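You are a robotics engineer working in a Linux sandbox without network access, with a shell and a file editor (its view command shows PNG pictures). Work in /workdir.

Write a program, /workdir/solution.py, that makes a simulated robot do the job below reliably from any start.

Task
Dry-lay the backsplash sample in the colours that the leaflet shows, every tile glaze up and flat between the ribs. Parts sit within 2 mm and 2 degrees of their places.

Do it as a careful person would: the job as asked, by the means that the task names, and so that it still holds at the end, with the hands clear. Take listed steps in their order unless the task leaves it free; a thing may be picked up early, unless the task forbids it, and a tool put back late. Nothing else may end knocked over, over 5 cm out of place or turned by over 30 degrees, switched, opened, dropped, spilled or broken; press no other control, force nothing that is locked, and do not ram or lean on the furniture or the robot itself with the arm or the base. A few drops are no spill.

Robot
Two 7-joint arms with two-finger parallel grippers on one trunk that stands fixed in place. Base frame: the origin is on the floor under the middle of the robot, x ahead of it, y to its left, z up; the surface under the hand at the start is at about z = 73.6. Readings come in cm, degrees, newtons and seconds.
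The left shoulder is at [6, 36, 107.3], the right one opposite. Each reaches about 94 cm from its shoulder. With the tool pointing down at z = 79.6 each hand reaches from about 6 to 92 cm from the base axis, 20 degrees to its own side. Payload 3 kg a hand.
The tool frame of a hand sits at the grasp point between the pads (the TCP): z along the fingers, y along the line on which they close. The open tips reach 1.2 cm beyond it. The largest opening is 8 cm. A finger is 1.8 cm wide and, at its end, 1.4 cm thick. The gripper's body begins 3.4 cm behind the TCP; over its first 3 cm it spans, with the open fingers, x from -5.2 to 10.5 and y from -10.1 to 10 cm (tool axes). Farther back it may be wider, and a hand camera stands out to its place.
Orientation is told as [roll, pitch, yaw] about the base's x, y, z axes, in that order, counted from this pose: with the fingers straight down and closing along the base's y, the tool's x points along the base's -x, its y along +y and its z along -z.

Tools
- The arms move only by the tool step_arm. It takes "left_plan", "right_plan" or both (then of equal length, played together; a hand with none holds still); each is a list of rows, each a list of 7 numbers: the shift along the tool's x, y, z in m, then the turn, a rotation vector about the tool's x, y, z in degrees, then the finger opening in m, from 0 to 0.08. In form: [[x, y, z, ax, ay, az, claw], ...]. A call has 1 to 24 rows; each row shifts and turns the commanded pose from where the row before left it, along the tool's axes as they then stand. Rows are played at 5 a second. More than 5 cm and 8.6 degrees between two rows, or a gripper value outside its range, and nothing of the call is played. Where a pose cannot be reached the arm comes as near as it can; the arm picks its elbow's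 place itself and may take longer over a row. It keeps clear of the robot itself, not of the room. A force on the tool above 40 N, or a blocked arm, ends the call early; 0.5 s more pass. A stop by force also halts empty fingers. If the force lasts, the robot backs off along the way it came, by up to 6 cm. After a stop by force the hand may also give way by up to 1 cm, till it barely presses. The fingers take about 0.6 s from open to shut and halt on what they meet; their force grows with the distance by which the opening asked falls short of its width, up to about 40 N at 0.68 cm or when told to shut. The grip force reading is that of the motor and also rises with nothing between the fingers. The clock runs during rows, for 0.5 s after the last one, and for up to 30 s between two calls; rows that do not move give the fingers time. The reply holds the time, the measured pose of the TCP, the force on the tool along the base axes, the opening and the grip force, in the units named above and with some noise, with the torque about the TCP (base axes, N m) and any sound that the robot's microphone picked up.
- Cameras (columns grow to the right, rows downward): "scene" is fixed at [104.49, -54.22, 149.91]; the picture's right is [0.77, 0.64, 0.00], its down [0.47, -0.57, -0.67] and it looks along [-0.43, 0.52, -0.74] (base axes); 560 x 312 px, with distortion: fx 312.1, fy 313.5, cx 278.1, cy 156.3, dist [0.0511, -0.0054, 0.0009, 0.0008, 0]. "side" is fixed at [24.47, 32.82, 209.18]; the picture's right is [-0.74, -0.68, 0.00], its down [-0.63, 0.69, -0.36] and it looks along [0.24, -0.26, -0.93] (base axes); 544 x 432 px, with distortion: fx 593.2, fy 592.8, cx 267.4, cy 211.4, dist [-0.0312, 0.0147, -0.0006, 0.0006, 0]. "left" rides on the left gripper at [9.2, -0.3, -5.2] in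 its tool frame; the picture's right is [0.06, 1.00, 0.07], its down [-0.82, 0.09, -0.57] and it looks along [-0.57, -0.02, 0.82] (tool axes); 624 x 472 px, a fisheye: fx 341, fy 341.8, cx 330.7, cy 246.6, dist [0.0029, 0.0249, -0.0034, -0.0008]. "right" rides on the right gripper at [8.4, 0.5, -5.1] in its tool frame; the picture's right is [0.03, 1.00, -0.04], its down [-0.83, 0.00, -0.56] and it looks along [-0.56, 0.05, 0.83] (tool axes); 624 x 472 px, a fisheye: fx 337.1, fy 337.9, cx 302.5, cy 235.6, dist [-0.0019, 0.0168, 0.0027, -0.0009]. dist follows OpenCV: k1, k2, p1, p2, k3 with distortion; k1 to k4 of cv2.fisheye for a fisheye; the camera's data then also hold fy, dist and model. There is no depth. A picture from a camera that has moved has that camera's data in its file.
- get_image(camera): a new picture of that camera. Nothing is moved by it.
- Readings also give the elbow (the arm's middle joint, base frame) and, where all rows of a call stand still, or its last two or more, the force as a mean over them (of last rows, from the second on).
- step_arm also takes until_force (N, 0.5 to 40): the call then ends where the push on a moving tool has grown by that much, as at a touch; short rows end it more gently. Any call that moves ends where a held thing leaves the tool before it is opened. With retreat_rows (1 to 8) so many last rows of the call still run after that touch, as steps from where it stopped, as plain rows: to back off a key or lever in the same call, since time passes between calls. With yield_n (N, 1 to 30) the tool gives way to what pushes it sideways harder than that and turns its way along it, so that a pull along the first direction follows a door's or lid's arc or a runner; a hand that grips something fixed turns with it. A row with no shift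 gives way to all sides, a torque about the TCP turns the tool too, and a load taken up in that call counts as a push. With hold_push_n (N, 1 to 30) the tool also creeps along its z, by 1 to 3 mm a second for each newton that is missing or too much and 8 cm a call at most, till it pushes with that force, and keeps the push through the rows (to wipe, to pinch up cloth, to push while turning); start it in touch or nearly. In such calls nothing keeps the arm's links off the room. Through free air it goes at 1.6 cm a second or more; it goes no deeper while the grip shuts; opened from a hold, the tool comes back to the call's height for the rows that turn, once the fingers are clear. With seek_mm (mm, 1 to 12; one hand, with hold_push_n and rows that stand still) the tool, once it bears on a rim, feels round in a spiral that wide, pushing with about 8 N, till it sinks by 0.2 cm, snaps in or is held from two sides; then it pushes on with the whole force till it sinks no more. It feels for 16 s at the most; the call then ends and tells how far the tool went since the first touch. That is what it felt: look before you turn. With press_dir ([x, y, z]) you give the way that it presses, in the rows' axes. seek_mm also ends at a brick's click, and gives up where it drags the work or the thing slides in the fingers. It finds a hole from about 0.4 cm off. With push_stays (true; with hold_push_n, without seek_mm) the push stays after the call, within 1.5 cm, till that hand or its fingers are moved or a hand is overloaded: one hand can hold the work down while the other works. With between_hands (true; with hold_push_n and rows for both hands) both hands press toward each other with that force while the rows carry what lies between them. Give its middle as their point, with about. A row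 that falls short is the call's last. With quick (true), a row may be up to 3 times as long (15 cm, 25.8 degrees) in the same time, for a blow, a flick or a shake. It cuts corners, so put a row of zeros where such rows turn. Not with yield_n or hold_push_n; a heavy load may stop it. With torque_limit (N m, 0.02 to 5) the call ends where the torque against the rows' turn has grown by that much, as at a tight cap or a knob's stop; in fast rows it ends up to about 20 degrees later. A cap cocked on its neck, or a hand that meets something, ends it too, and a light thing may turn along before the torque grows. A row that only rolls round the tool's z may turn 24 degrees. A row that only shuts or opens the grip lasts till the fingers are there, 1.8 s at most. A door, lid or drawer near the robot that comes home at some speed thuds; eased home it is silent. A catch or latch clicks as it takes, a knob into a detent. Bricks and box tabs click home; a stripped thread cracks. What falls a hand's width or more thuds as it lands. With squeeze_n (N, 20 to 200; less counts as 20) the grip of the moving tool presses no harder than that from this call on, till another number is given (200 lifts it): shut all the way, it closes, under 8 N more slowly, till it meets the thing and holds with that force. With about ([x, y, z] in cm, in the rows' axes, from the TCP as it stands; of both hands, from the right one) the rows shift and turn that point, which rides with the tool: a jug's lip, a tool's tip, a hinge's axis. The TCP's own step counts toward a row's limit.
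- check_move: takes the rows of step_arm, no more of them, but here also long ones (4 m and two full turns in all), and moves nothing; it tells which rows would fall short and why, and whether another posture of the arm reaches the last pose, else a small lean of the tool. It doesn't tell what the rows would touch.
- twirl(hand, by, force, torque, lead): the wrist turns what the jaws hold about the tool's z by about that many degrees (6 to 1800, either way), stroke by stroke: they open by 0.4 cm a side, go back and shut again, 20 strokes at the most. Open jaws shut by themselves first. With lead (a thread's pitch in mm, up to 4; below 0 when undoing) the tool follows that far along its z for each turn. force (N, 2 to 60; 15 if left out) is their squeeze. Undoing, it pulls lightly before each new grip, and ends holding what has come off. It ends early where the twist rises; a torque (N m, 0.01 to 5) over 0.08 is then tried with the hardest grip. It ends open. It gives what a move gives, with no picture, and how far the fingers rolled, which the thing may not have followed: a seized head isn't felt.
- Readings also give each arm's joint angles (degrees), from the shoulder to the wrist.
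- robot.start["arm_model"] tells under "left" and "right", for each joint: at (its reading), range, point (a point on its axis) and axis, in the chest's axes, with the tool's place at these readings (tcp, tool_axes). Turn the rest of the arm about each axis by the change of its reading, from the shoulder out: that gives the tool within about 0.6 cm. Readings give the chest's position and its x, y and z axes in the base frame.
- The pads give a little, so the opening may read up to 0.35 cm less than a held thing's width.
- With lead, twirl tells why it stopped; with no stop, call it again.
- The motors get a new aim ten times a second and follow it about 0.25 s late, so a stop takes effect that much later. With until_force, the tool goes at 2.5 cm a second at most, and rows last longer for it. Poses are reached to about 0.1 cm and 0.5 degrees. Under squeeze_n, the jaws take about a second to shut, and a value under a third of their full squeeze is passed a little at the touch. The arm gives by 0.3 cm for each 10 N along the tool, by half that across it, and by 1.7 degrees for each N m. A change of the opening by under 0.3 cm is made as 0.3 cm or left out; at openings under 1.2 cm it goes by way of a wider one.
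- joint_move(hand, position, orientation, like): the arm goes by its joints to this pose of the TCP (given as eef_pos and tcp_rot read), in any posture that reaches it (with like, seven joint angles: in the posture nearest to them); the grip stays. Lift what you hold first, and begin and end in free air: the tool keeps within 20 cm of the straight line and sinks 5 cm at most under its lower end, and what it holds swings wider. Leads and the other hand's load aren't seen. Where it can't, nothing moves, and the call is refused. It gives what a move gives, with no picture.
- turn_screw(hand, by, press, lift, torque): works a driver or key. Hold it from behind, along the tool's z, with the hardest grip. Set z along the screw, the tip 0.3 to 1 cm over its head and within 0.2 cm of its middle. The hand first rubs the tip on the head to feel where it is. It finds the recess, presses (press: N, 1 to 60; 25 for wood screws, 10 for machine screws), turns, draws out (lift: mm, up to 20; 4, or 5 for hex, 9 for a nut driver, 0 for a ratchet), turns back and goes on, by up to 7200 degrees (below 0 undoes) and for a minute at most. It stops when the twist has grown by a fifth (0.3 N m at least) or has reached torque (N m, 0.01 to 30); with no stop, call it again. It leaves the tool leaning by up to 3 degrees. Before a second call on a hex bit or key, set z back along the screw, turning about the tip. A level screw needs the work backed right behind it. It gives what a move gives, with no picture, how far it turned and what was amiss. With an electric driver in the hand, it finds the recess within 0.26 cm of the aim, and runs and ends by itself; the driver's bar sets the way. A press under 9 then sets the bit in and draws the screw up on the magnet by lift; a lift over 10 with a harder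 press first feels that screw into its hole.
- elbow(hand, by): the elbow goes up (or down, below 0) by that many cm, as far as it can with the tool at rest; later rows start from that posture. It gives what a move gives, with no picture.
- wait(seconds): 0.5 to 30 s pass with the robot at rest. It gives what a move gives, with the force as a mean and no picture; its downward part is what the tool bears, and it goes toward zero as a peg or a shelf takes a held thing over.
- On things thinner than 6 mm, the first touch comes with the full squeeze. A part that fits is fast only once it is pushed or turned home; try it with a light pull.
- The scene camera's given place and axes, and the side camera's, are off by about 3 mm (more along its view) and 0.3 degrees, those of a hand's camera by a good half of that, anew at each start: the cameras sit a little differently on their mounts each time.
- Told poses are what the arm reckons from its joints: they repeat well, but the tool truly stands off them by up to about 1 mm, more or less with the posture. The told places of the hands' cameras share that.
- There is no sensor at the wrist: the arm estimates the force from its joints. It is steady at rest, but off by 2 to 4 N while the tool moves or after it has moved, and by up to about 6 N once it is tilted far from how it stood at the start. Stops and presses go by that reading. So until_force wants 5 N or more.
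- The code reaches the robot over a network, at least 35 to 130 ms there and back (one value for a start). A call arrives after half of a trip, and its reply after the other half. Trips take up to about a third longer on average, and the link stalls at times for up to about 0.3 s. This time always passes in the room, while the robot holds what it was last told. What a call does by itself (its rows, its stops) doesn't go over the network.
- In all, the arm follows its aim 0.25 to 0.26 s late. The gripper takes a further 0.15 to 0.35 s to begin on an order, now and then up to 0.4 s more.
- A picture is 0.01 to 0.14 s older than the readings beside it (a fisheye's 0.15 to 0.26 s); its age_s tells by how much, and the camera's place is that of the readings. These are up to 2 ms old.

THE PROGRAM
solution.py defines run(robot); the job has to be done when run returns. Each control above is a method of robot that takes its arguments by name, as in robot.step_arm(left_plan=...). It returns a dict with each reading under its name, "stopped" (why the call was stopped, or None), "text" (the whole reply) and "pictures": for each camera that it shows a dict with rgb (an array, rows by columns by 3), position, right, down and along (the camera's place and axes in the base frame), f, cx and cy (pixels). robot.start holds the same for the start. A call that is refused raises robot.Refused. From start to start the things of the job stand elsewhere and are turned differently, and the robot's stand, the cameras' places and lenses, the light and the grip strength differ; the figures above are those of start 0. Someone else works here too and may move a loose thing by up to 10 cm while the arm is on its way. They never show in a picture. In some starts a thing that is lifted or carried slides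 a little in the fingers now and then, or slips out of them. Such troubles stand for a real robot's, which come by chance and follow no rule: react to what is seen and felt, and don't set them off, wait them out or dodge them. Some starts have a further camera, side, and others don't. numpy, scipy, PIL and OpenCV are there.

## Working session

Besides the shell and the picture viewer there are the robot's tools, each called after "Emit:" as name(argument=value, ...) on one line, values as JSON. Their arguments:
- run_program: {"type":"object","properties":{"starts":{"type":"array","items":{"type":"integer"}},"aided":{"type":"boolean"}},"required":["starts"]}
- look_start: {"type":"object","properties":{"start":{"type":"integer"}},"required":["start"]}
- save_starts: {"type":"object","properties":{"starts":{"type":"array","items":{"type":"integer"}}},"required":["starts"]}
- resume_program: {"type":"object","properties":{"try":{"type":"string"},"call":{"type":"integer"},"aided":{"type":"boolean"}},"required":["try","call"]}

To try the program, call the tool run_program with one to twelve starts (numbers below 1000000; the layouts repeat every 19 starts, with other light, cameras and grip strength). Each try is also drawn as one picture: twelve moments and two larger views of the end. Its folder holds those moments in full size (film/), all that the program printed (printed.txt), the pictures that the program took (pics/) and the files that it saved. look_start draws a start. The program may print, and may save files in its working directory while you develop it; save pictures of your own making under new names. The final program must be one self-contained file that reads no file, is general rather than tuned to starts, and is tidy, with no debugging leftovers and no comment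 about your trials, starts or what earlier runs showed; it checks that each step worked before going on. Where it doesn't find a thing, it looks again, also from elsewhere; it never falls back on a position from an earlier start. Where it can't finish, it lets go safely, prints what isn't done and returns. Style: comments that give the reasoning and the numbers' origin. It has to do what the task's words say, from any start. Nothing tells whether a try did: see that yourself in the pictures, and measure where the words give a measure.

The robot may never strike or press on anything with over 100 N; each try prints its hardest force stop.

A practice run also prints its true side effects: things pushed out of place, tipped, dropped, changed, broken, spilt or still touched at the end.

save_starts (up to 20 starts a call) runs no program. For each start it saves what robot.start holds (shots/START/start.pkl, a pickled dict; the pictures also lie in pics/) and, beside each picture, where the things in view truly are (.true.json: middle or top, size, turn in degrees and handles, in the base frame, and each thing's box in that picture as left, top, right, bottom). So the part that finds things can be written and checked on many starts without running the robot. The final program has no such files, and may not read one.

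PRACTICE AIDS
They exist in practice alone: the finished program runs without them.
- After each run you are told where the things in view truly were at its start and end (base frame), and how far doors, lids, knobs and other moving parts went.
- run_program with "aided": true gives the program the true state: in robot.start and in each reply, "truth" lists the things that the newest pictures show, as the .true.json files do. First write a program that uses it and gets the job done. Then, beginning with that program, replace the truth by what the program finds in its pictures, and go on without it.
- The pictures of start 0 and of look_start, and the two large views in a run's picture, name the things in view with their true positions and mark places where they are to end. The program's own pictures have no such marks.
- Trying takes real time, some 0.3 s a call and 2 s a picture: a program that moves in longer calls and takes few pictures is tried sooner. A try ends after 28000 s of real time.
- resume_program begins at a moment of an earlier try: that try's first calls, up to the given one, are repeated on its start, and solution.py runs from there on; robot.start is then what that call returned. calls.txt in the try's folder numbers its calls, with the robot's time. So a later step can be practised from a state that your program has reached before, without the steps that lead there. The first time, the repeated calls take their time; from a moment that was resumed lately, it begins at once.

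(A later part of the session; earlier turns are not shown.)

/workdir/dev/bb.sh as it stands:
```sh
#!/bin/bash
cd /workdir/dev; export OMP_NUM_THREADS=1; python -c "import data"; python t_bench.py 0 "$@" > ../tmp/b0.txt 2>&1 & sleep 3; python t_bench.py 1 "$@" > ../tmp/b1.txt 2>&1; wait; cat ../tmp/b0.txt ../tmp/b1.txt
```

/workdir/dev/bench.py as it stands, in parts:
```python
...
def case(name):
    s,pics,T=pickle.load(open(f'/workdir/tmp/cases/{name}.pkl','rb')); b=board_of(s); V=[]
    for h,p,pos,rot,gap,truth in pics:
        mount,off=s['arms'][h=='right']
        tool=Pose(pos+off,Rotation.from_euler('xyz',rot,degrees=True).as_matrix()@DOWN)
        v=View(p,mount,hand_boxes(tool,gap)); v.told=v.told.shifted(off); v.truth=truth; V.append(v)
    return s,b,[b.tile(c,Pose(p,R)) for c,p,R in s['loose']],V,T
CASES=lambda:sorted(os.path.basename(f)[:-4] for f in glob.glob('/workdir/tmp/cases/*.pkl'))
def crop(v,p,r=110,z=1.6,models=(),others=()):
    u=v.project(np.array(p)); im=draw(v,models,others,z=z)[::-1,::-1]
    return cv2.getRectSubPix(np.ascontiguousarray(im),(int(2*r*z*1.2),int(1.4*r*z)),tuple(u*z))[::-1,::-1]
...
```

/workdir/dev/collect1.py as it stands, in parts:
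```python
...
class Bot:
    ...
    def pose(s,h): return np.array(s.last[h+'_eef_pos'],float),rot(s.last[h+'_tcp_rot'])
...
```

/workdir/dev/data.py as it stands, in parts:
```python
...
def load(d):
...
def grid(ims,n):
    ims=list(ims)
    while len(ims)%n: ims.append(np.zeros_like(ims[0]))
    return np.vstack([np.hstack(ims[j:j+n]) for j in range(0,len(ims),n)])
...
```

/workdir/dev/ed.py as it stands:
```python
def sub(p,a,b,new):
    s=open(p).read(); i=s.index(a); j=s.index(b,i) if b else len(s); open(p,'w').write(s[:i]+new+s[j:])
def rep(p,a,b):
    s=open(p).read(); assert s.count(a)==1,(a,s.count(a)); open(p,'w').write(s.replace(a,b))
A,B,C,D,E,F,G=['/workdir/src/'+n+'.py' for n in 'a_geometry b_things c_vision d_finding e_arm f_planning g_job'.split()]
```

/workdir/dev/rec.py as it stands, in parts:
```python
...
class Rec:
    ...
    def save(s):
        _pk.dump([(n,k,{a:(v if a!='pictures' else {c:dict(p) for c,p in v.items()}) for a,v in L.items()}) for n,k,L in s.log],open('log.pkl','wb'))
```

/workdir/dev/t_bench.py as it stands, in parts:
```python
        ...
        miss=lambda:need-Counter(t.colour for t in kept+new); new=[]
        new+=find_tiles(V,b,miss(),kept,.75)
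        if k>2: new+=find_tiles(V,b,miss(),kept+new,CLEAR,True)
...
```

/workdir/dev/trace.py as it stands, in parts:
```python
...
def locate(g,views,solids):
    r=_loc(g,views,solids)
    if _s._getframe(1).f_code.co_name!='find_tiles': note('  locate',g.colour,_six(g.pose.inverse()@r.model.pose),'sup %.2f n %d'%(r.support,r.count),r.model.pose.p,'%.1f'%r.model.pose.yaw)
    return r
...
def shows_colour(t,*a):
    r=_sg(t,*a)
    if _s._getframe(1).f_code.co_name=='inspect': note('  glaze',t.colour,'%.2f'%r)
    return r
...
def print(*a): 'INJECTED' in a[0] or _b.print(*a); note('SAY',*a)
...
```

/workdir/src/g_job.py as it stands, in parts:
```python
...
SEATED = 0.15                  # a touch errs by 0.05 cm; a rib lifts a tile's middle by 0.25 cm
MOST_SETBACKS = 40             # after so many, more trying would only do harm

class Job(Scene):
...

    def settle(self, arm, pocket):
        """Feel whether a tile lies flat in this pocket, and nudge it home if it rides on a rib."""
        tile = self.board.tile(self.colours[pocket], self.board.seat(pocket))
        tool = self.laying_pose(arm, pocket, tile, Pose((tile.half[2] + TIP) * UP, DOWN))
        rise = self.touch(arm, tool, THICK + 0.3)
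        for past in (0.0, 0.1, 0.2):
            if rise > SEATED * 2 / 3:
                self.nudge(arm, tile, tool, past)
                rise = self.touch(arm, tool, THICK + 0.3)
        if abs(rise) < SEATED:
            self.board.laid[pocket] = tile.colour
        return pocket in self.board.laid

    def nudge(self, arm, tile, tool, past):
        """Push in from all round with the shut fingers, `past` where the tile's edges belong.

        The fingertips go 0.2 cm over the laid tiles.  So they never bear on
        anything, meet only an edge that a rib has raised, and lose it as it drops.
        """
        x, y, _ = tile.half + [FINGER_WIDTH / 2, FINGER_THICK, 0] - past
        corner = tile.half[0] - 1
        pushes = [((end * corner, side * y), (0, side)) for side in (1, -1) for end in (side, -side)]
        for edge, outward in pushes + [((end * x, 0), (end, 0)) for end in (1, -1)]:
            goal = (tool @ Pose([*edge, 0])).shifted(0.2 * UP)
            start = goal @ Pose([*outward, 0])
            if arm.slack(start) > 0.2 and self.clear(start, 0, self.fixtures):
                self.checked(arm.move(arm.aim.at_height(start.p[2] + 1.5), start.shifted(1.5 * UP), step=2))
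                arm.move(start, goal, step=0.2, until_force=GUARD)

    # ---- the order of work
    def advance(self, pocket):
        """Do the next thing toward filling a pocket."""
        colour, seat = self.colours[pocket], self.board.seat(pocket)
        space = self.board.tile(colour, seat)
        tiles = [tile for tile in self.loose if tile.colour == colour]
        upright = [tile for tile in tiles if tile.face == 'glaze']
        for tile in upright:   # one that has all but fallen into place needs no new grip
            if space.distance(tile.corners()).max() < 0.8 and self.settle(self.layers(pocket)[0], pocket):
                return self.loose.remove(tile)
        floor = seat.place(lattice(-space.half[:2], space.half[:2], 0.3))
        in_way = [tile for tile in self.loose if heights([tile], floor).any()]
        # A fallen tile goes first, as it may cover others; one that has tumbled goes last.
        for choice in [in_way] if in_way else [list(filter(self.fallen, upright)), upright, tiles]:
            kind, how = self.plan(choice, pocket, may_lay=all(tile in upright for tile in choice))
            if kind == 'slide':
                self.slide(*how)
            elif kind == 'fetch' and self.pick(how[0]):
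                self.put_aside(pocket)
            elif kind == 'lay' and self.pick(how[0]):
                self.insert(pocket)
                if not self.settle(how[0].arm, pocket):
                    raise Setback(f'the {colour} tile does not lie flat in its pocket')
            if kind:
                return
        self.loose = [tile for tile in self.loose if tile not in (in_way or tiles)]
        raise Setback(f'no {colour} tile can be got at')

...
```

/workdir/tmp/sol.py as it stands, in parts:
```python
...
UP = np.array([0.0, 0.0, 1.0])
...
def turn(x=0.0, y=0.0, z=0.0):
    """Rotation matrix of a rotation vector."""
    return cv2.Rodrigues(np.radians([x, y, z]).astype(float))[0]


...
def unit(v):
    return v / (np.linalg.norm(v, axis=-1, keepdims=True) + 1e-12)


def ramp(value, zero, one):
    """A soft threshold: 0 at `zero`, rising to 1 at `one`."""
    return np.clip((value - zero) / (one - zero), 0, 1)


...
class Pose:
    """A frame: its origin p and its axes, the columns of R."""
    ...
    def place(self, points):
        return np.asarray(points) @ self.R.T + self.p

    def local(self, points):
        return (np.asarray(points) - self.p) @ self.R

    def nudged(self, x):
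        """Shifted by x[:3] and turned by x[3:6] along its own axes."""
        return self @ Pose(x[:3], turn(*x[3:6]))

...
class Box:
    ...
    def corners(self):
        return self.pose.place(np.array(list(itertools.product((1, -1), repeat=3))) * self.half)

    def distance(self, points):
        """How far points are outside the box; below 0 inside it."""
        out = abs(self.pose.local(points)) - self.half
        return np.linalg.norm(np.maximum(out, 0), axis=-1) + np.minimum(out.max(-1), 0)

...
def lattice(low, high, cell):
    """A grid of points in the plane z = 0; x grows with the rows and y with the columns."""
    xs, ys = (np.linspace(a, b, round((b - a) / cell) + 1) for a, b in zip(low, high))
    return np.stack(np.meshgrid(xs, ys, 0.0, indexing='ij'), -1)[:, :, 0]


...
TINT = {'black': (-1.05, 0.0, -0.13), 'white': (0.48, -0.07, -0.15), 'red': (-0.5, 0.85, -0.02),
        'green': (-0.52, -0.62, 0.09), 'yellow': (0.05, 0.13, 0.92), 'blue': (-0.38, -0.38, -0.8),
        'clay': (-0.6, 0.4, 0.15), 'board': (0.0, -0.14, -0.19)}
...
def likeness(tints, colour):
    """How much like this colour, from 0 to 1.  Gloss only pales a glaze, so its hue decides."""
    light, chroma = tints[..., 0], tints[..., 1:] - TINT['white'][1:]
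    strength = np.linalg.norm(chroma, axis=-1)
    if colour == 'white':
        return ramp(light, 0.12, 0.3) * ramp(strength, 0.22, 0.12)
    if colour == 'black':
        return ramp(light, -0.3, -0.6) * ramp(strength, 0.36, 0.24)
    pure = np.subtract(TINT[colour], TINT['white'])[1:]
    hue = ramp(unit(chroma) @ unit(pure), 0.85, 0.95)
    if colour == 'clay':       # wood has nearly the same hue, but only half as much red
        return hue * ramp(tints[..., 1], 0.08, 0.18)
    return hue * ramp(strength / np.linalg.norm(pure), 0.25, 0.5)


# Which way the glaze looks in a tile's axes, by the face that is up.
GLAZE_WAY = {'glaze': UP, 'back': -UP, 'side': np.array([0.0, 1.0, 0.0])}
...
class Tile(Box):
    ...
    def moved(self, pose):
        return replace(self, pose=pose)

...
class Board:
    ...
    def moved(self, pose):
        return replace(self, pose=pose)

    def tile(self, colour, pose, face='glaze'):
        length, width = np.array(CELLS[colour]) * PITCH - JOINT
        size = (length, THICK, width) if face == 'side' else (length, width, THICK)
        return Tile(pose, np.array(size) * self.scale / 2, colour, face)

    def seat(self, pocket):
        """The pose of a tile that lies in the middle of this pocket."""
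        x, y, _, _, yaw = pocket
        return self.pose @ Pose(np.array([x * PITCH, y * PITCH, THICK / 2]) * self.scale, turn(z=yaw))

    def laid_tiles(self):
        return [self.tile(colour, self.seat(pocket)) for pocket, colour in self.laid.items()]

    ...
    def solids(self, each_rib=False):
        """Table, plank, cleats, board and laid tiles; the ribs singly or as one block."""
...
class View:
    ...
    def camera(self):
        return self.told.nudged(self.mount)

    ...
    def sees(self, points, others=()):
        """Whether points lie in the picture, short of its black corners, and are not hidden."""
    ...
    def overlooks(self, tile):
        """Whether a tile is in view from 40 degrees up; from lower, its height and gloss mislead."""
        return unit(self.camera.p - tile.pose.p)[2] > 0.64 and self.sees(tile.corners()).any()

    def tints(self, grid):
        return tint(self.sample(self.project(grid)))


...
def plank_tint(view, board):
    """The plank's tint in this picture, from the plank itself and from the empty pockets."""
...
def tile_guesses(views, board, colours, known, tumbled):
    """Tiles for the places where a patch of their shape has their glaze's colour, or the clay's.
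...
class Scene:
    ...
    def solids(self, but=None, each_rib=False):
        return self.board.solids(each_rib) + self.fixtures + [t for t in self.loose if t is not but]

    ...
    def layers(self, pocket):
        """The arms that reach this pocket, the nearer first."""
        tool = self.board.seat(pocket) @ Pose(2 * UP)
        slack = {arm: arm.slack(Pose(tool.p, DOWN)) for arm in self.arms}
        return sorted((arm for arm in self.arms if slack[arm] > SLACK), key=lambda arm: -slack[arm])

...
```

Emit:
run_program(starts=[18,39,41,48,54,51], aided=true)

```text
start 18: the program ran to its end; ended at 1395 s after 851 calls; force stops 0; side effects: none; picture: runs/020_start18/film.png
truly, at the start (base frame, cm): black border tile middle [76.9, -10.7, 76.7], turned 135.0 degrees; black border tile middle [77.4, 0.7, 76.7], turned -104.0 degrees; black border tile middle [75.7, 15.0, 76.7], turned 69.0 degrees; green oblong tile middle [65.3, 20.4, 76.7], turned -171.0 degrees; white oblong tile middle [51.8, 27.6, 76.7], turned -174.0 degrees; yellow square tile middle [59.8, 34.9, 76.7], turned 21.0 degrees; white oblong tile middle [68.2, -29.0, 76.7], turned 167.0 degrees; green oblong tile middle [52.9, 20.3, 76.7], turned -177.0 degrees; white oblong tile middle [64.5, 29.6, 76.7], turned 26.0 degrees; green oblong tile middle [54.6, -20.9, 76.7], turned -3.0 degrees; blue square tile middle [62.2, -35.1, 76.7], turned -146.0 degrees; green oblong tile middle [54.5, -29.0, 76.7], turned 4.0 degrees; white oblong tile middle [66.7, -20.4, 76.7], turned 172.0 degrees; red border tile middle [77.4, -29.6, 76.7], turned -95.0 degrees; red border tile middle [75.4, 30.0, 76.7], turned 109.0 degrees; ribbed backer board middle [59.7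, -0.1, 77.0], turned -87.0 degrees
truly, at the end (base frame, cm): black border tile middle [67.9, 10.3, 77.9], turned 93.0 degrees; black border tile middle [68.9, -9.5, 77.9], turned -87.0 degrees; black border tile middle [68.4, 0.4, 77.9], turned 93.0 degrees; green oblong tile middle [64.4, 5.2, 77.9], turned 93.0 degrees; white oblong tile middle [57.1, 2.3, 77.9], turned 3.0 degrees; yellow square tile middle [59.2, 7.4, 77.9], turned -87.0 degrees; white oblong tile middle [55.0, -5.3, 77.9], turned -87.0 degrees; green oblong tile middle [54.2, 9.6, 77.9], turned 93.0 degrees; white oblong tile middle [61.5, 12.5, 77.9], turned 3.0 degrees; green oblong tile middle [62.3, -2.4, 77.9], turned 3.0 degrees; blue square tile middle [60.1, -7.5, 77.9], turned -177.0 degrees; green oblong tile middle [57.9, -12.6, 77.9], turned 3.0 degrees; white oblong tile middle [65.2, -9.7, 77.9], turned -87.0 degrees; red border tile middle [51.5, -8.0, 77.9], turned -87.0 degrees; red border tile middle [50.6, 6.9, 77.9], turned 93.0 degrees; orange crew t-shirt middle [62.1, -56.8, 79.4], its own corners (two of the hem, then the upper outer ends) [[52.8, -58.1, 75.3], [63.1, -54.9, 75.1], [54.8, -70.1, 76.2], [55.0, -51.2, 75.1]], the middle of its top edge [73.3, -59.3, 75.5], 12% lying open
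Tile 6 (white): the white tile is not between the fingers.
Tile 9 (blue): the tile slipped out of the fingers.
Tile 10 (green): the tile slipped out of the fingers.
Tile 15 (red): the tile slipped out of the fingers.
All tiles are laid and checked.

start 39: the program ran to its end; ended at 1362 s after 846 calls; force stops 0; side effects: none; picture: runs/020_start39/film.png
truly, at the start (base frame, cm): black border tile middle [80.2, -13.1, 75.9], turned 76.0 degrees; black border tile middle [80.3, 2.3, 75.9], turned -80.0 degrees; black border tile middle [79.2, 12.7, 75.9], turned -136.0 degrees; green oblong tile middle [59.5, -30.6, 75.9], turned 31.0 degrees; white oblong tile middle [71.2, -28.0, 75.9], turned 174.0 degrees; yellow square tile middle [64.3, 33.7, 75.9], turned -94.0 degrees; white oblong tile middle [69.7, 20.3, 75.9], turned -177.0 degrees; green oblong tile middle [72.6, -21.1, 75.9], turned -9.0 degrees; white oblong tile middle [55.9, 27.6, 75.9], turned -175.0 degrees; green oblong tile middle [59.8, -22.5, 75.9], turned 9.0 degrees; blue square tile middle [64.8, -35.6, 75.9], turned 152.0 degrees; green oblong tile middle [58.0, 19.8, 75.9], turned 4.0 degrees; white oblong tile middle [68.3, 26.9, 75.9], turned -175.0 degrees; red border tile middle [80.5, -29.7, 75.9], turned 82.0 degrees; red border tile middle [77.9, 29.7, 75.9], turned 93.0 degrees; ribbed backer board middle [63.5, -0.8, 76.2], turned -87.0 degrees
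truly, at the end (base frame, cm): black border tile middle [72.3, -0.4, 77.1], turned 93.0 degrees; black border tile middle [72.7, -10.4, 77.1], turned -87.0 degrees; black border tile middle [71.8, 9.6, 77.1], turned 93.0 degrees; green oblong tile middle [61.6, -13.3, 77.1], turned 3.0 degrees; white oblong tile middle [69.0, -10.5, 77.1], turned -87.0 degrees; yellow square tile middle [63.2, 6.7, 77.1], turned -177.0 degrees; white oblong tile middle [65.4, 11.7, 77.1], turned -177.0 degrees; green oblong tile middle [66.2, -3.1, 77.1], turned 3.0 degrees; white oblong tile middle [60.9, 1.5, 77.1], turned -177.0 degrees; green oblong tile middle [58.1, 8.9, 77.1], turned 93.0 degrees; blue square tile middle [63.9, -8.2, 77.1], turned 93.0 degrees; green oblong tile middle [68.3, 4.4, 77.1], turned -87.0 degrees; white oblong tile middle [58.8, -6.0, 77.1], turned 93.0 degrees; red border tile middle [55.2, -8.7, 77.1], turned 93.0 degrees; red border tile middle [54.4, 6.2, 77.1], turned 93.0 degrees; orange crew t-shirt middle [65.6, -57.5, 78.6], its own corners (two of the hem, then the upper outer ends) [[56.3, -58.8, 74.5], [66.6, -55.6, 74.4], [58.2, -70.8, 75.4], [58.5, -51.9, 74.3]], the middle of its top edge [76.8, -60.1, 74.7], 12% lying open
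Tile 9 (blue): the tile slipped out of the fingers.
Tile 9 (blue): the tile slipped out of the fingers.
Tile 9 (blue): the tile slipped out of the fingers.
Tile 10 (green): the tile slipped out of the fingers.
Tile 12 (green): the tile slipped out of the fingers.
Tile 13 (white): the tile slipped out of the fingers.
Tile 14 (red): the red tile is not where it was.
All tiles are laid and checked.

start 41: the program ran to its end; ended at 1241 s after 751 calls; force stops 1, the hardest at 40 N; side effects: none; picture: runs/020_start41/film.png
truly, at the start (base frame, cm): black border tile middle [76.7, 4.1, 74.8], turned 66.0 degrees; black border tile middle [74.3, 14.6, 74.8], turned 77.0 degrees; black border tile middle [73.1, 25.5, 74.8], turned 85.0 degrees; green oblong tile middle [65.5, 34.5, 74.8], turned -176.0 degrees; white oblong tile middle [66.1, 41.4, 74.8], turned -163.0 degrees; yellow square tile middle [57.6, 47.0, 74.8], turned -98.0 degrees; white oblong tile middle [57.6, -13.4, 74.8], turned 178.0 degrees; green oblong tile middle [68.7, -12.4, 74.8], turned -176.0 degrees; white oblong tile middle [52.6, 40.5, 74.8], turned -176.0 degrees; green oblong tile middle [53.0, 33.6, 74.8], turned 19.0 degrees; blue square tile middle [61.4, -20.3, 74.8], turned -86.0 degrees; green oblong tile middle [68.2, -4.2, 74.8], turned 3.0 degrees; white oblong tile middle [54.6, -5.4, 74.8], turned -180.0 degrees; red border tile middle [76.6, -10.1, 74.8], turned 93.0 degrees; red border tile middle [73.7, 40.5, 74.8], turned 91.0 degrees; orange crew t-shirt middle [62.9, -42.7, 77.5], its own corners (two of the hem, then the upper outer ends) [[53.6, -44.1, 73.4], [63.8, -40.8, 73.2], [55.8, -56.1, 74.3], [55.7, -37.2, 73.2]], the middle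 of its top edge [74.1, -45.1, 73.6], 12% lying open
truly, at the end (base frame, cm): black border tile middle [68.3, 14.6, 75.9], turned 94.0 degrees; black border tile middle [67.6, 24.2, 75.9], turned 94.0 degrees; black border tile middle [68.9, 5.1, 75.9], turned 94.0 degrees; green oblong tile middle [64.4, 19.2, 75.9], turned 94.0 degrees; white oblong tile middle [57.3, 16.2, 75.9], turned -176.0 degrees; yellow square tile middle [59.4, 21.2, 75.9], turned -86.0 degrees; white oblong tile middle [55.5, 8.9, 75.9], turned -86.0 degrees; green oblong tile middle [62.5, 11.8, 75.9], turned -176.0 degrees; white oblong tile middle [61.4, 26.2, 75.9], turned -176.0 degrees; green oblong tile middle [54.5, 23.3, 75.9], turned -86.0 degrees; blue square tile middle [60.4, 6.9, 75.9], turned -86.0 degrees; green oblong tile middle [58.3, 1.8, 75.9], turned 4.0 degrees; white oblong tile middle [65.4, 4.8, 75.9], turned -86.0 degrees; red border tile middle [52.0, 6.2, 75.9], turned 94.0 degrees; red border tile middle [51.0, 20.7, 75.9], turned 94.0 degrees; orange crew t-shirt middle [62.9, -42.7, 77.5], its own corners (two of the hem, then the upper outer ends) [[53.6, -44.1, 73.4], [63.8, -40.8, 73.2], [55.8, -56.1, 74.3], [55.7, -37.2, 73.2]], the middle of its top edge [74.1, -45.1, 73.6], 12% lying open
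All tiles are laid and checked.

start 48: the program ran to its end; ended at 1450 s after 855 calls; force stops 0; side effects: none; picture: runs/020_start48/film.png
truly, at the start (base frame, cm): black border tile middle [77.4, -10.1, 76.0], turned 118.0 degrees; black border tile middle [77.7, 3.6, 76.0], turned -111.0 degrees; black border tile middle [79.6, 18.6, 76.0], turned -75.0 degrees; green oblong tile middle [55.5, -23.2, 76.0], turned 179.0 degrees; white oblong tile middle [70.2, 25.4, 76.0], turned 173.0 degrees; yellow square tile middle [64.7, 41.0, 76.0], turned 11.0 degrees; white oblong tile middle [68.0, -21.5, 76.0], turned -171.0 degrees; green oblong tile middle [57.6, 25.2, 76.0], turned 172.0 degrees; white oblong tile middle [66.9, -15.5, 76.0], turned -170.0 degrees; green oblong tile middle [68.4, 32.9, 76.0], turned -173.0 degrees; blue square tile middle [57.2, -29.4, 76.0], turned -176.0 degrees; green oblong tile middle [56.7, 33.3, 76.0], turned 179.0 degrees; white oblong tile middle [55.0, -15.6, 76.0], turned 168.0 degrees; red border tile middle [78.2, -24.8, 76.0], turned 69.0 degrees; red border tile middle [80.0, 32.5, 76.0], turned 99.0 degrees; ribbed backer board middle [61.8, 5.0, 76.3], turned -91.0 degrees
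truly, at the end (base frame, cm): black border tile middle [70.6, 4.8, 77.2], turned 89.0 degrees; black border tile middle [70.8, 14.9, 77.2], turned -91.0 degrees; black border tile middle [70.5, -5.2, 77.2], turned -91.0 degrees; green oblong tile middle [64.2, 2.5, 77.2], turned 179.0 degrees; white oblong tile middle [64.6, 17.5, 77.2], turned 179.0 degrees; yellow square tile middle [62.0, 12.6, 77.2], turned -1.0 degrees; white oblong tile middle [56.7, 0.1, 77.2], turned -91.0 degrees; green oblong tile middle [67.0, 9.9, 77.2], turned 89.0 degrees; white oblong tile middle [66.7, -5.1, 77.2], turned -91.0 degrees; green oblong tile middle [59.1, -7.5, 77.2], turned 179.0 degrees; blue square tile middle [61.7, -2.6, 77.2], turned 179.0 degrees; green oblong tile middle [57.0, 15.2, 77.2], turned 89.0 degrees; white oblong tile middle [59.3, 7.6, 77.2], turned 179.0 degrees; red border tile middle [52.9, -2.4, 77.2], turned 89.0 degrees; red border tile middle [53.1, 12.7, 77.2], turned 89.0 degrees; orange crew t-shirt middle [59.9, -51.7, 78.6], its own corners (two of the hem, then the upper outer ends) [[50.6, -52.3, 74.6], [61.0, -50.0, 74.4], [51.6, -64.5, 75.5], [53.2, -45.6, 74.4]], the middle of its top edge [70.9, -55.2, 74.7], 12% lying open
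Tile 2 (black): the tile slipped out of the fingers.
Tile 6 (white): no white tile can be got at.
Tile 6 (white): no white tile can be got at.
Tile 6 (white): no white tile can be got at.
Tile 6 (white): no white tile can be got at.
Tile 6 (white): no white tile can be got at.
Tile 6 (white): no white tile can be got at.
Tile 6 (white): no white tile can be got at.
Tile 8 (white): the white tile is not where it was.
All tiles are laid and checked.

start 54: the program ran to its end; ended at 1350 s after 803 calls; force stops 0; side effects: none; picture: runs/020_start54/film.png
truly, at the start (base frame, cm): black border tile middle [84.4, -10.5, 75.5], turned 115.0 degrees; black border tile middle [82.1, 1.7, 75.5], turned 89.0 degrees; black border tile middle [81.6, 12.9, 75.5], turned -82.0 degrees; green oblong tile middle [72.6, 21.8, 75.5], turned -162.0 degrees; white oblong tile middle [70.5, 29.4, 75.5], turned 27.0 degrees; yellow square tile middle [71.6, -34.5, 75.5], turned 33.0 degrees; white oblong tile middle [64.4, -27.2, 75.5], turned -178.0 degrees; green oblong tile middle [77.2, -27.0, 75.5], turned 179.0 degrees; white oblong tile middle [76.9, -19.3, 75.5], turned -173.0 degrees; green oblong tile middle [60.8, 19.6, 75.5], turned 16.0 degrees; blue square tile middle [62.7, 35.1, 75.5], turned 175.0 degrees; green oblong tile middle [58.3, 26.6, 75.5], turned -168.0 degrees; white oblong tile middle [63.4, -20.2, 75.5], turned -176.0 degrees; red border tile middle [86.5, -26.4, 75.5], turned 99.0 degrees; red border tile middle [82.1, 26.9, 75.5], turned 109.0 degrees; ribbed backer board middle [67.1, -0.3, 75.7], turned -85.0 degrees
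truly, at the end (base frame, cm): black border tile middle [75.9, 0.4, 76.7], turned 95.0 degrees; black border tile middle [76.7, -9.6, 76.7], turned 95.0 degrees; black border tile middle [75.0, 10.5, 76.7], turned -85.0 degrees; green oblong tile middle [71.7, 5.1, 76.7], turned 95.0 degrees; white oblong tile middle [68.6, 12.4, 76.7], turned 5.0 degrees; yellow square tile middle [66.5, 7.2, 76.7], turned 94.0 degrees; white oblong tile middle [64.4, 2.0, 76.7], turned -175.0 degrees; green oblong tile middle [69.8, -2.6, 76.7], turned -175.0 degrees; white oblong tile middle [62.5, -5.7, 76.7], turned -85.0 degrees; green oblong tile middle [61.2, 9.3, 76.7], turned -85.0 degrees; blue square tile middle [67.6, -7.7, 76.7], turned 95.0 degrees; green oblong tile middle [65.6, -12.9, 76.7], turned -175.0 degrees; white oblong tile middle [72.9, -9.9, 76.7], turned -85.0 degrees; red border tile middle [59.0, -8.5, 76.7], turned 95.0 degrees; red border tile middle [57.8, 6.5, 76.7], turned 95.0 degrees; orange crew t-shirt middle [71.0, -56.9, 78.1], its own corners (two of the hem, then the upper outer ends) [[61.7, -58.5, 74.0], [71.8, -55.0, 73.9], [64.0, -70.4, 74.9], [63.7, -51.5, 73.8]], the middle of its top edge [82.2, -59.2, 74.2], 12% lying open
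Tile 2 (black): the black tile leaves the fingers no room.
All tiles are laid and checked.

start 51: the program ran to its end; ended at 1890 s after 946 calls; force stops 0; side effects: none; picture: runs/020_start51/film.png
truly, at the start (base frame, cm): black border tile middle [82.9, -20.0, 76.4], turned -71.0 degrees; black border tile middle [83.3, -3.5, 76.4], turned -121.0 degrees; black border tile middle [84.3, 5.9, 76.4], turned -119.0 degrees; green oblong tile middle [75.7, 16.3, 76.4], turned -174.0 degrees; white oblong tile middle [70.7, -34.3, 76.4], turned -172.0 degrees; yellow square tile middle [71.5, 31.8, 76.4], turned 176.0 degrees; white oblong tile middle [63.2, 26.4, 76.4], turned -22.0 degrees; green oblong tile middle [63.7, 18.5, 76.4], turned 173.0 degrees; white oblong tile middle [75.4, 24.9, 76.4], turned -5.0 degrees; green oblong tile middle [56.5, -33.3, 76.4], turned 171.0 degrees; blue square tile middle [63.4, -40.2, 76.4], turned 37.0 degrees; green oblong tile middle [57.3, -23.7, 76.4], turned 171.0 degrees; white oblong tile middle [72.7, -26.6, 76.4], turned 169.0 degrees; red border tile middle [80.8, -35.4, 76.4], turned 79.0 degrees; red border tile middle [87.2, 22.7, 76.4], turned 87.0 degrees; ribbed backer board middle [66.2, -4.2, 76.7], turned -95.0 degrees
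truly, at the end (base frame, cm): black border tile middle [76.2, 5.2, 77.6], turned -95.0 degrees; black border tile middle [75.2, -5.1, 77.6], turned -95.0 degrees; black border tile middle [74.2, -15.2, 77.6], turned -95.0 degrees; green oblong tile middle [71.8, 0.4, 77.6], turned 85.0 degrees; white oblong tile middle [70.4, -14.8, 77.6], turned -95.0 degrees; yellow square tile middle [66.9, 3.4, 77.6], turned 175.0 degrees; white oblong tile middle [70.0, 8.2, 77.6], turned -5.0 degrees; green oblong tile middle [62.1, 6.5, 77.6], turned 84.0 degrees; white oblong tile middle [60.7, -8.8, 77.6], turned -95.0 degrees; green oblong tile middle [62.5, -16.6, 77.6], turned 174.0 degrees; blue square tile middle [65.5, -11.8, 77.6], turned 85.0 degrees; green oblong tile middle [68.6, -7.0, 77.6], turned 175.0 degrees; white oblong tile middle [64.0, -1.4, 77.6], turned 175.0 degrees; red border tile middle [58.1, 4.3, 77.6], turned 85.0 degrees; red border tile middle [56.6, -11.0, 77.6], turned 85.0 degrees; orange crew t-shirt middle [60.2, -60.6, 79.0], its own corners (two of the hem, then the upper outer ends) [[50.8, -60.5, 74.9], [61.4, -58.9, 74.8], [51.0, -72.7, 75.8], [53.9, -54.0, 74.7]], the middle of its top edge [70.9, -64.8, 75.1], 12% lying open
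Tile 1 (black): the black tile leaves the fingers no room.
Tile 7 (green): the green tile is not where it was.
Tile 12 (green): the green tile is not between the fingers.
Tile 12 (green): the green tile is not where it was.
All tiles are laid and checked.
```

```bash
cd /workdir; f=runs/020_start48/detail.txt; n=$(grep -n 'FILL Tile 6' $f | head -1 | cut -d: -f1); m=$(grep -n 'FILL Tile 7' $f | head -1 | cut -d: -f1); sed -n "$n,${m}p" $f | grep -v 'fit follow\|fit aim' | awk '/get_image/{g=$1;next} /^    /{next} {print g": "$0}' | sed 's/surveyed \([0-9]*\) .*; \([^;]*\)$/surveyed \1 ..\2/' | cut -c1-150 | awk 'NR<14||NR>32'; grep ' board' $f | head -2; grep -B7 -A3 'at 40 N' runs/020_start41/detail.txt | cut -c1-190; grep -B1 -A1 'leaves the fingers' runs/020_start5[14]/detail.txt | cut -c1-200;  grep real runs/020*/detail.txt
```

```text
: FILL Tile 6 (white) (0.5, 2.5, 2, 1, 0)
:  plan lay left whi [70.13 25.34 76.08] y173 t0 hold [0.  0.  1.5] 0 slack 15.0
300:   locate white -1.0 -0.7 -0.0 -0.1 -0.0 0.1 sup 1.00 n 37 [70.24 25.4  76.07] 172.8
305:   fit pick white -0.4 -0.2 0.2 0.0 -0.0 -0.0 sup 1.00 n 29 sd [0.16 0.1  0.16]
305:   release [ 7.72 11.15 23.4 ]
305: SAY Tile 6 (white): INJECTED DROP.
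305:  survey [65.27 18.67 81.05]
312:  surveyed 10 ..whi [64.67 18.24 77.61] y-4 t7
312: TRUTH white [ 2.54 13.35  0.82] yaw 176 tilt 7 | err 0.14 yaw -4 tilt 7
312: SAY Tile 6 (white): no white tile can be got at.
312:  survey [56.18 13.76 91.67]
316:  surveyed 10 ..whi [64.67 18.27 77.58] y-4 t6
316: TRUTH white [ 2.56 13.32  0.82] yaw 176 tilt 7 | err 0.11 yaw -4 tilt 6
356: TRUTH white [ 2.57 13.37  0.82] yaw 176 tilt 7 | err 0.12 yaw -3 tilt 7
356: SAY Tile 6 (white): no white tile can be got at.
356: FILL Tile 7 (green) (-1, 2, 2, 1, 90)
 board left [61.8   4.99 76.68] -1.04 1.0046 [ 0.04  0.14 -0.07 -0.01  0.05  0.02]
 board right [61.74  5.05 76.71] -1.03 1.0023 [ 0.21  0.01  0.08 -0.02 -0.01 -0.01]
    487 826.2 r 14 {} [60.08, 15.42, 79.62] [0.0, 0.4, 5.2] F [0.1, 0.8, -0.2] g 4.46 
    488 get_image
  fit aim_at green -0.1 -0.3 -0.3 0.0 -0.2 -0.1 sup 0.98 n 28 sd [0.17 0.11 0.16]
  fit follow_board board 0.0 0.4 0.5 0.0 -0.0 -0.1 sup 0.86 n 85 sd [0.06 0.12 0.06]
    489 828.2 r 7 {} [62.37, 11.8, 79.64] [-0.1, 0.7, 4.8] F [0.0, 1.4, -0.9] g 4.46 
    490 829.5 r 3 {'until_force': 9} [62.39, 11.79, 78.81] [-0.1, 0.7, 4.9] F [0.0, 1.8, 0.7] g 4.46 
    491 831.7 r 8 {'until_force': 6} [62.37, 11.81, 78.08] [-0.1, 0.7, 4.9] F [0.4, 2.1, 1.3] g 4.46 
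    492 833.7 r 11 {'until_force': 6} [62.39, 11.8, 77.75] [0.2, 0.6, 5.0] F [1.0, 2.0, 0.6] g 4.46 stopped in row 7 (right hand): the force on the tool passed its limit at 40 N (the reading
  release [-0.22  0.09  3.67]
    493 835.3 r 1 {} [62.44, 11.82, 77.75] [0.2, 0.6, 5.0] F [0.7, 1.3, 0.8] g 5.17 
    494 836.1 r 1 {} [62.37, 11.76, 79.69] [0.1, 0.7, 4.9] F [0.3, 0.4, -1.0] g 5.17 
runs/020_start51/detail.txt-    65 140.0 r 3 {'until_force': 6} [82.64, -20.03, 77.93] [-11.7, 0.1, 109.1] F [-0.6, 1.5, 2.8] g 2.53 
runs/020_start51/detail.txt:SAY Tile 1 (black): the black tile leaves the fingers no room.
runs/020_start51/detail.txt- survey [ 82.59 -20.1   77.86]
--
runs/020_start54/detail.txt-    126 251.5 r 3 {'until_force': 6} [81.68, -13.4, 77.34] [-0.1, 0.1, 114.8] F [-0.8, 0.1, 1.1] g 2.54 stopped in row 3 (right hand): the force on the tool changed by as m
runs/020_start54/detail.txt:SAY Tile 2 (black): the black tile leaves the fingers no room.
runs/020_start54/detail.txt- survey [ 81.66 -13.44  77.34]
runs/020_start18/detail.txt:real 1373.589718580246 cpu 47.427397464
runs/020_start39/detail.txt:real 1363.9462990760803 cpu 47.582967804
runs/020_start41/detail.txt:real 1286.059518814087 cpu 112.569350377
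runs/020_start48/detail.txt:real 1479.0848593711853 cpu 98.265131721
runs/020_start51/detail.txt:real 2056.276256084442 cpu 408.314775216
runs/020_start54/detail.txt:real 1341.394005537033 cpu 54.53690146
```

```bash
cd /workdir; f=runs/020_start51/detail.txt; for t in 7 12; do n=$(grep -n "FILL Tile $t " $f | head -1 | cut -d: -f1); m=$(grep -n "FILL Tile $((t+1)) " $f | head -1 | cut -d: -f1); sed -n "$n,${m}p" $f | grep -v 'fit follow\|fit aim\|fit conf' | awk '/get_image/{g=$1;next} /^    /{next} {print g": "$0}' | sed 's/surveyed \([0-9]*\) .*; \([^;]*\)$/surveyed \1 ..\2/' | cut -c1-130 | grep -A22 INJECT; done;  grep ' board' $f | head -1; python - <<'E'
import pickle
L=pickle.load(open('/workdir/runs/020_start41/log.pkl','rb')); print(L[492][2]['stopped'])
E
```

```text
364: SAY Tile 7 (green): INJECTED DROP.
364:  survey [65.35 11.58 81.39]
371:  surveyed 9 ..gre [64.49 12.99 78.05] y114 t21
371: TRUTH green [-3.17 17.01  1.1 ] yaw 114 tilt 21 | err 0.12 yaw 114 tilt 21
371:  plan lay left gre [64.49 12.99 78.05] y114 t21 hold [0.   0.   1.51] 0 slack 21.6
373:   locate green -1.0 -0.6 0.0 -0.1 0.1 -1.2 sup 0.09 n 39 [64.58 12.92 78.09] 112.4
375:   locate green -10.9 -6.1 -0.8 -1.8 1.8 1.4 sup 0.08 n 78 [65.47 12.27 78.35] 115.5
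375: SAY Tile 7 (green): the green tile is not where it was.
375:  survey [64.59 17.78 84.95]
382:  surveyed 9 ..gre [61.86 21.65 76.36] y116 t0
382:  plan lay left gre [61.86 21.65 76.36] y116 t0 hold [0.   0.   1.51] 0 slack 22.2
384:   locate green -0.7 0.3 -0.3 -0.2 -0.1 -0.0 sup 0.97 n 39 [61.86 21.57 76.33] 116.2
390:   fit pick green -0.7 -0.3 -0.1 -0.0 0.0 0.1 sup 0.88 n 29 sd [0.16 0.12 0.18]
395:   release [-0.08 -0.89  4.03]
395:   touch settle left 0.02
395: FILL Tile 8 (white) (-0.5, 0.5, 2, 1, 0)
624: SAY Tile 12 (green): INJECTED DROP.
624:  survey [ 59.16 -20.05  81.42]
635:  surveyed 4 ..gre [70.51  0.18 78.74] y85 t0
635: TRUTH green [ -5.54 -17.88   0.2 ] yaw 171 tilt 22 | err 17.34 
635:  plan lay right gre [70.51  0.18 78.74] y85 t0 hold [0.   0.   1.51] 0 slack 6.4
639:   locate green 0.1 -9.3 0.1 -0.1 -0.1 -0.4 sup 0.59 n 39 [71.44  0.11 78.75] 84.7
641:   locate green 0.1 -14.0 -0.2 -0.1 -0.0 -1.2 sup 0.59 n 66 [71.9   0.07 78.72] 83.8
641: SAY Tile 12 (green): the green tile is not where it was.
641:  survey [68.11 -3.67 87.21]
695:  surveyed 3 ..red [ 80.72 -35.42  76.34] y78 t0
695: TRUTH green [ -5.54 -17.88   0.2 ] yaw 171 tilt 22 | err 17.34 
695: FILL Tile 13 (white) (-1, -1, 2, 1, 90)
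 board left [66.14 -4.21 77.  ] -5.70 1.0207 [ 0.28  0.07 -0.05 -0.07  0.    0.08]
stopped in row 7 (right hand): the force on the tool passed its limit at 40 N (the readings are from after the stop); the commanded pose is now the measured one
```

```bash
cd /workdir/dev; python bench.py $(cd ../runs; ls -d 018* 019* 020*); ls ../tmp/cases | wc -l; sed -i 's/^        miss=lambda.*/        miss=lambda:need-Counter(t.colour for t in kept+new); new=[]\n        if len(kept)<len(loose):\n            new=find_tiles(V,b,need-Counter(t.colour for t in loose),loose,.75); kept=[t for t in loose if t in kept or heights(loose+new,t.pose.p)>t.pose.p[2]+THICK]/; s/miss(),kept,.75/miss(),kept+new,.75/' t_bench.py; timeout 560 ./bb.sh 018_ 019_ 020_
```

```text
374
018_start15_0193 4 black back err 0.06 tilt 0/180 sup 1.00 yaw 75/-105
019_start12_0074 2 black glaze err 0.06 tilt 11/0 sup 0.99 yaw 92/92
019_start12_0697 2 red glaze err 0.02 tilt 18/14 sup 0.97 yaw 125/128
019_start18_0184 4 black back err 0.12 tilt 0/180 sup 0.97 yaw 92/-88
019_start18_0386 4 MISSED green oblong tile [-5.68 20.79 -0.68] -177.0 0 [1, 1, 1, 0]
019_start18_0650 FALSE white glaze [-3.52 21.9  -0.62] t0
019_start9_0206 4 black side err 0.19 tilt 12/97 sup 0.96 yaw 136/-45
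019_start9_0641 2 green glaze err 0.26 tilt 19/18 sup 0.92 yaw -0/0
020_start48_0366 FALSE white glaze [ -6.63 -19.71   0.52] t0
020_start51_0287 2 green glaze err 0.25 tilt 18/16 sup 0.93 yaw -9/170
020_start51_0507 FALSE green glaze [4.4  4.5  1.74] t0
020_start51_0627 FALSE green glaze [3.92 4.82 1.74] t0
020_start51_0627 4 MISSED green oblong tile [ -5.53 -17.88   0.2 ] 171.0 22 [1, 1, 1, 1]
121 of 128 time 205 [0.8  0.89 0.98]
018_start15_0679 2 green glaze err 0.28 tilt 0/4 sup 0.82 yaw 0/1
018_start5_0071 4 black back err 0.07 tilt 0/180 sup 0.96 yaw 71/-109
018_start5_0181 4 black back err 0.11 tilt 0/180 sup 1.00 yaw 71/-109
018_start5_0398 2 green glaze err 0.18 tilt 3/0 sup 0.86 yaw 131/131
018_start6_0139 2 MISSED black border tile [15.14  0.42 -0.68] -62.0 0 [1, 0]
019_start11_0709 2 red glaze err 0.11 tilt 8/3 sup 0.98 yaw 88/88
019_start12_0678 2 red glaze err 0.05 tilt 18/15 sup 0.97 yaw 109/112
019_start18_0127 2 black glaze err 0.14 tilt 18/22 sup 0.83 yaw 83/85
019_start18_0561 FALSE green glaze [4.1  4.61 1.71] t0
019_start9_0074 4 black side err 0.17 tilt 0/90 sup 0.97 yaw 94/94
019_start9_0256 2 black glaze err 0.27 tilt 8/7 sup 0.92 yaw 159/-21
020_start18_0739 2 red glaze err 0.07 tilt 13/10 sup 0.98 yaw 107/109
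020_start48_0614 4 MISSED green oblong tile [ 2.44 18.23 -0.18] 179.0 13 [1, 1, 1, 1]
020_start51_0550 2 MISSED green oblong tile [ -6.85 -29.89  -0.6 ] 171.0 0 [1, 1]
119 of 129 time 244 [0.76 0.88 0.98]
```

```bash
cd /workdir/dev; cat > v5.py <<'E'
from bench import *
ims=[]
for n in sys.argv[1:]:
    s,b,loose,V,T=case(n); q=[q for q in T if 'green' in q['name']][0]; c=q['name'].split()[0]
    print(n,b.pose.local(q['centre']),q['yaw'],q['tilt'])
    for g in tile_guesses(V,b,[c],loose,False):
        close=sorted((v for v in V if v.overlooks(g)),key=lambda v:g.distance(v.camera.p))[:3]
        if not close: continue
        f=locate(g,close,b.solids(True)+loose); print('  guess',b.pose.local(g.pose.p),'->',b.pose.local(f.model.pose.p),'t%.0f sup %.2f n%d col %.2f'%(f.model.pose.tilt,f.support,f.count,shows_colour(f.model,V,b,b.laid_tiles()+loose)))
    ims+=[crop(v,q['centre'],r=110,z=1.5) for v in V[:3]]
save('a.png',grid(ims,3))
E
python v5.py 020_start51_0627 020_start48_0614
```

```text
020_start51_0627 [ -5.53 -17.88   0.2 ] 171.0 22
  guess [ -5.7  -18.    -0.64] -> [ -5.66 -17.91   0.19] t23 sup 0.93 n137 col 0.51
  guess [ 1.5  -3.    1.75] -> [ 1.93 -2.82  1.75] t0 sup 0.80 n80 col 0.78
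  guess [3.9 4.8 1.7] -> [3.92 4.82 1.74] t0 sup 0.84 n51 col 0.84
020_start48_0614 [ 2.44 18.23 -0.18] 179.0 13
  guess [ 2.4 18.3 -0.6] -> [ 2.27 18.11  0.37] t20 sup 0.75 n95 col 1.00
  guess [-5.1  10.2   1.73] -> [-5.27 10.46  1.74] t0 sup 0.64 n87 col 0.86
  guess [4.5  6.   1.73] -> [4.69 5.46 1.71] t0 sup 0.51 n124 col 0.84
  guess [ 2.1  -1.8   1.72] -> [ 2.05 -1.93  1.7 ] t0 sup 0.59 n127 col 0.84
```

View /workdir/tmp/a.png

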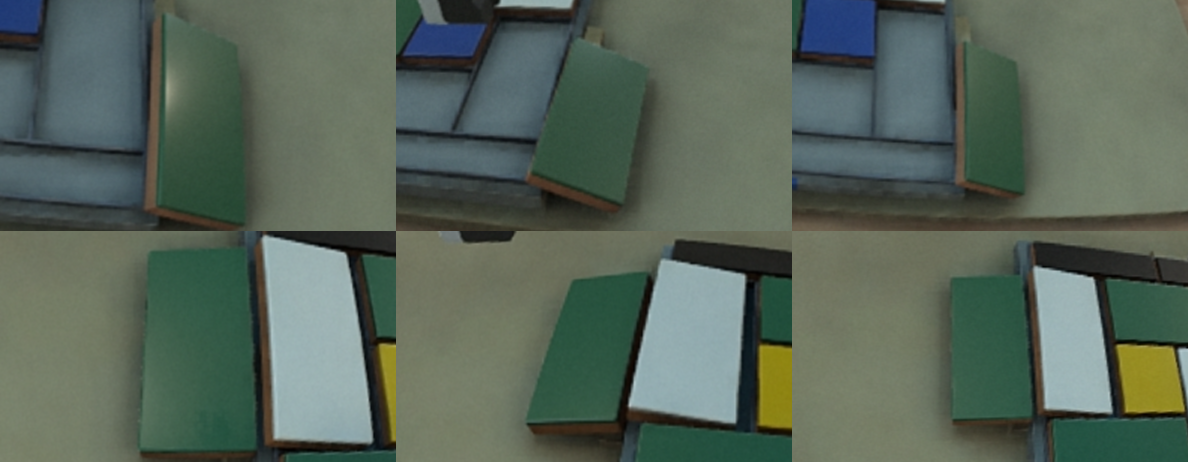

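```bash
cd /workdir/dev; cat > v6.py <<'E'
from bench import *
D={}
for n in CASES():
    s,b,loose,V,T=case(n)
    for q in T:
        if q['tilt']>60: continue
        c=q['name'].split()[0]; t=b.tile(c,Pose(q['centre'],turn(z=q['yaw'])))
        g=t.pose.place(lattice(-.4*t.half[:2],.4*t.half[:2],.3)+t.half[2]*UP)
        o=[np.median(v.tints(g)-plank_tint(v,b),(0,1)) for v in V if v.sees(g).all()]
        if len(o)<2: continue
        m=min(o,key=lambda x:x[0]); ch=m[1:]-TINT['white'][1:]; pure=np.subtract(TINT[c],TINT['white'])[1:]
        D.setdefault(c,[]).append(((np.degrees(np.arctan2(*ch[::-1])-np.arctan2(*pure[::-1]))+180)%360-180,np.linalg.norm(ch)/(np.linalg.norm(pure) if c not in('black','white') else 1),m[0],likeness(m,c)))
for c,a in D.items(): a=np.array(a); print(c,len(a),'hue',np.sort(a[:,0])[[0,1,2,len(a)//2,-2,-1]].round(),'str',np.sort(a[:,1])[[0,1,2,len(a)//2,-2,-1]],'light',np.sort(a[:,2])[[0,1,-2,-1]],'like',np.sort(a[:,3])[:4])
E
python v6.py
```

```text
black 73 hue [-176.  -83.  -79.   -5.   27.   42.] str [0.01 0.03 0.04 0.08 0.12 0.15] light [-1.2  -1.14 -0.67 -0.49] like [0.65 1.   1.   1.  ]
blue 27 hue [-11. -10.  -9.  -2.   8.  17.] str [0.61 0.75 0.86 1.05 1.14 1.25] light [-0.44 -0.41 -0.21 -0.04] like [1. 1. 1. 1.]
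green 98 hue [-27. -22. -17.  -2.   9.  70.] str [0.06 0.42 0.43 0.95 1.23 1.29] light [-0.62 -0.6  -0.24  0.36] like [0.   0.38 0.68 0.73]
white 95 hue [-177. -177. -176. -136.  180.  180.] str [0.   0.   0.01 0.03 0.05 0.06] light [0.34 0.35 0.56 0.57] like [1. 1. 1. 1.]
yellow 25 hue [-9. -4. -4.  1.  4.  5.] str [0.69 0.77 0.82 1.14 1.45 1.59] light [-0.04 -0.04  0.1   0.11] like [1. 1. 1. 1.]
red 43 hue [-13. -12. -11.  -0.  14.  21.] str [0.77 0.88 0.89 1.   1.12 1.14] light [-0.62 -0.6  -0.44 -0.39] like [0.84 1.   1.   1.  ]
```

```bash
cd /workdir/dev; grep -c "coax" ../src/g_job.py; python - <<'E'
from ed import *
sub(B,"    hue = ramp(unit(chroma) @ unit(pure), 0.85, 0.95)","# Which way the glaze looks",'''    cosine, share = unit(chroma) @ unit(pure), strength / np.linalg.norm(pure)
    if colour == 'green':      # the room's reflection turns it by up to 30 degrees, but no other hue is near
        return ramp(cosine, 0.7, 0.85) * ramp(share, 0.22, 0.42)
    if colour == 'clay':       # wood has nearly the same hue, but only half as much red
        return ramp(cosine, 0.85, 0.95) * ramp(tints[..., 1], 0.08, 0.18)
    return ramp(cosine, 0.85, 0.95) * ramp(share, 0.25, 0.5)


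''')
rep(G,"""    def settle(self, arm, pocket):
        \"\"\"Feel whether a tile lies flat in this pocket, and nudge it home if it rides on a rib.\"\"\"""",
"""    def settle(self, arm, pocket, within=NEARLY):
        \"\"\"Feel whether a tile lies flat in this pocket, and nudge it home from `within` so far.\"\"\"""")
rep(G,"self.nudge(arm, tile, tool, past)","self.nudge(arm, tile, tool, within, past)")
rep(G,"def nudge(self, arm, tile, tool, past):","def nudge(self, arm, tile, tool, within, past):")
rep(G,"start = goal @ Pose([*outward, 0])","start = goal @ Pose((within + 0.2) * np.array([*outward, 0]))")
rep(G,"MOST_SETBACKS = 40 ","NEARLY = 0.8                   # so far off its place, even a border tile has its middle in the pocket\nMOST_SETBACKS = 40 ")
rep(G,"""    # ---- the order of work
""","""    def coax(self, tile, pocket, within):
        \"\"\"Settle a fallen tile if it lies `within` so far of its place.  Returns whether it is laid.\"\"\"
        off = tile.moved(self.board.seat(pocket)).distance(tile.corners()).max()
        if off < within and self.settle(self.layers(pocket)[0], pocket, within):
            self.loose.remove(tile)
        return pocket in self.board.laid

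    # ---- the order of work
""")
sub(G,"        for tile in upright:   # one that has all but","        floor = seat.place(",'''        if any(self.coax(tile, pocket, NEARLY) for tile in upright):
            return
''')
rep(G,"""        self.loose = [tile for tile in self.loose if tile not in (in_way or tiles)]
""","""        # Sunk half way in beside its neighbours, a tile gives the fingers no hold, but it can be nudged.
        if any(self.coax(tile, pocket, tile.half[1] + 0.3) for tile in upright):
            return
        self.loose = [tile for tile in self.loose if tile not in (in_way or tiles)]
""")
E
timeout 570 ./bb.sh 018_ 019_ 020_ | grep -v ' back \| side '
```

```text
0
019_start12_0074 2 black glaze err 0.06 tilt 11/0 sup 0.99 yaw 92/92
019_start12_0697 2 red glaze err 0.02 tilt 18/14 sup 0.97 yaw 125/128
019_start18_0386 4 MISSED green oblong tile [-5.68 20.79 -0.68] -177.0 0 [1, 1, 1, 0]
019_start18_0650 FALSE white glaze [-3.52 21.9  -0.62] t0
019_start9_0641 2 green glaze err 0.26 tilt 19/18 sup 0.92 yaw -0/0
020_start48_0366 FALSE white glaze [ -6.63 -19.71   0.52] t0
020_start51_0287 2 green glaze err 0.25 tilt 18/16 sup 0.93 yaw -9/170
122 of 128 time 227 [0.8  0.89 0.98]
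018_start15_0679 2 green glaze err 0.28 tilt 0/4 sup 0.82 yaw 0/1
018_start5_0398 2 green glaze err 0.18 tilt 3/0 sup 0.86 yaw 131/131
018_start6_0139 2 MISSED black border tile [15.14  0.42 -0.68] -62.0 0 [1, 0]
019_start11_0709 2 red glaze err 0.11 tilt 8/3 sup 0.98 yaw 88/88
019_start12_0678 2 red glaze err 0.05 tilt 18/15 sup 0.97 yaw 109/112
019_start18_0127 2 black glaze err 0.14 tilt 18/22 sup 0.83 yaw 83/85
019_start18_0561 FALSE green glaze [4.1  4.62 1.71] t0
019_start9_0256 2 black glaze err 0.27 tilt 8/7 sup 0.92 yaw 159/-21
020_start18_0739 2 red glaze err 0.07 tilt 13/10 sup 0.98 yaw 107/109
020_start48_0614 4 MISSED green oblong tile [ 2.44 18.23 -0.18] 179.0 13 [1, 1, 1, 1]
020_start51_0550 2 MISSED green oblong tile [ -6.85 -29.89  -0.6 ] 171.0 0 [1, 1]
119 of 129 time 254 [0.76 0.88 0.98]
```

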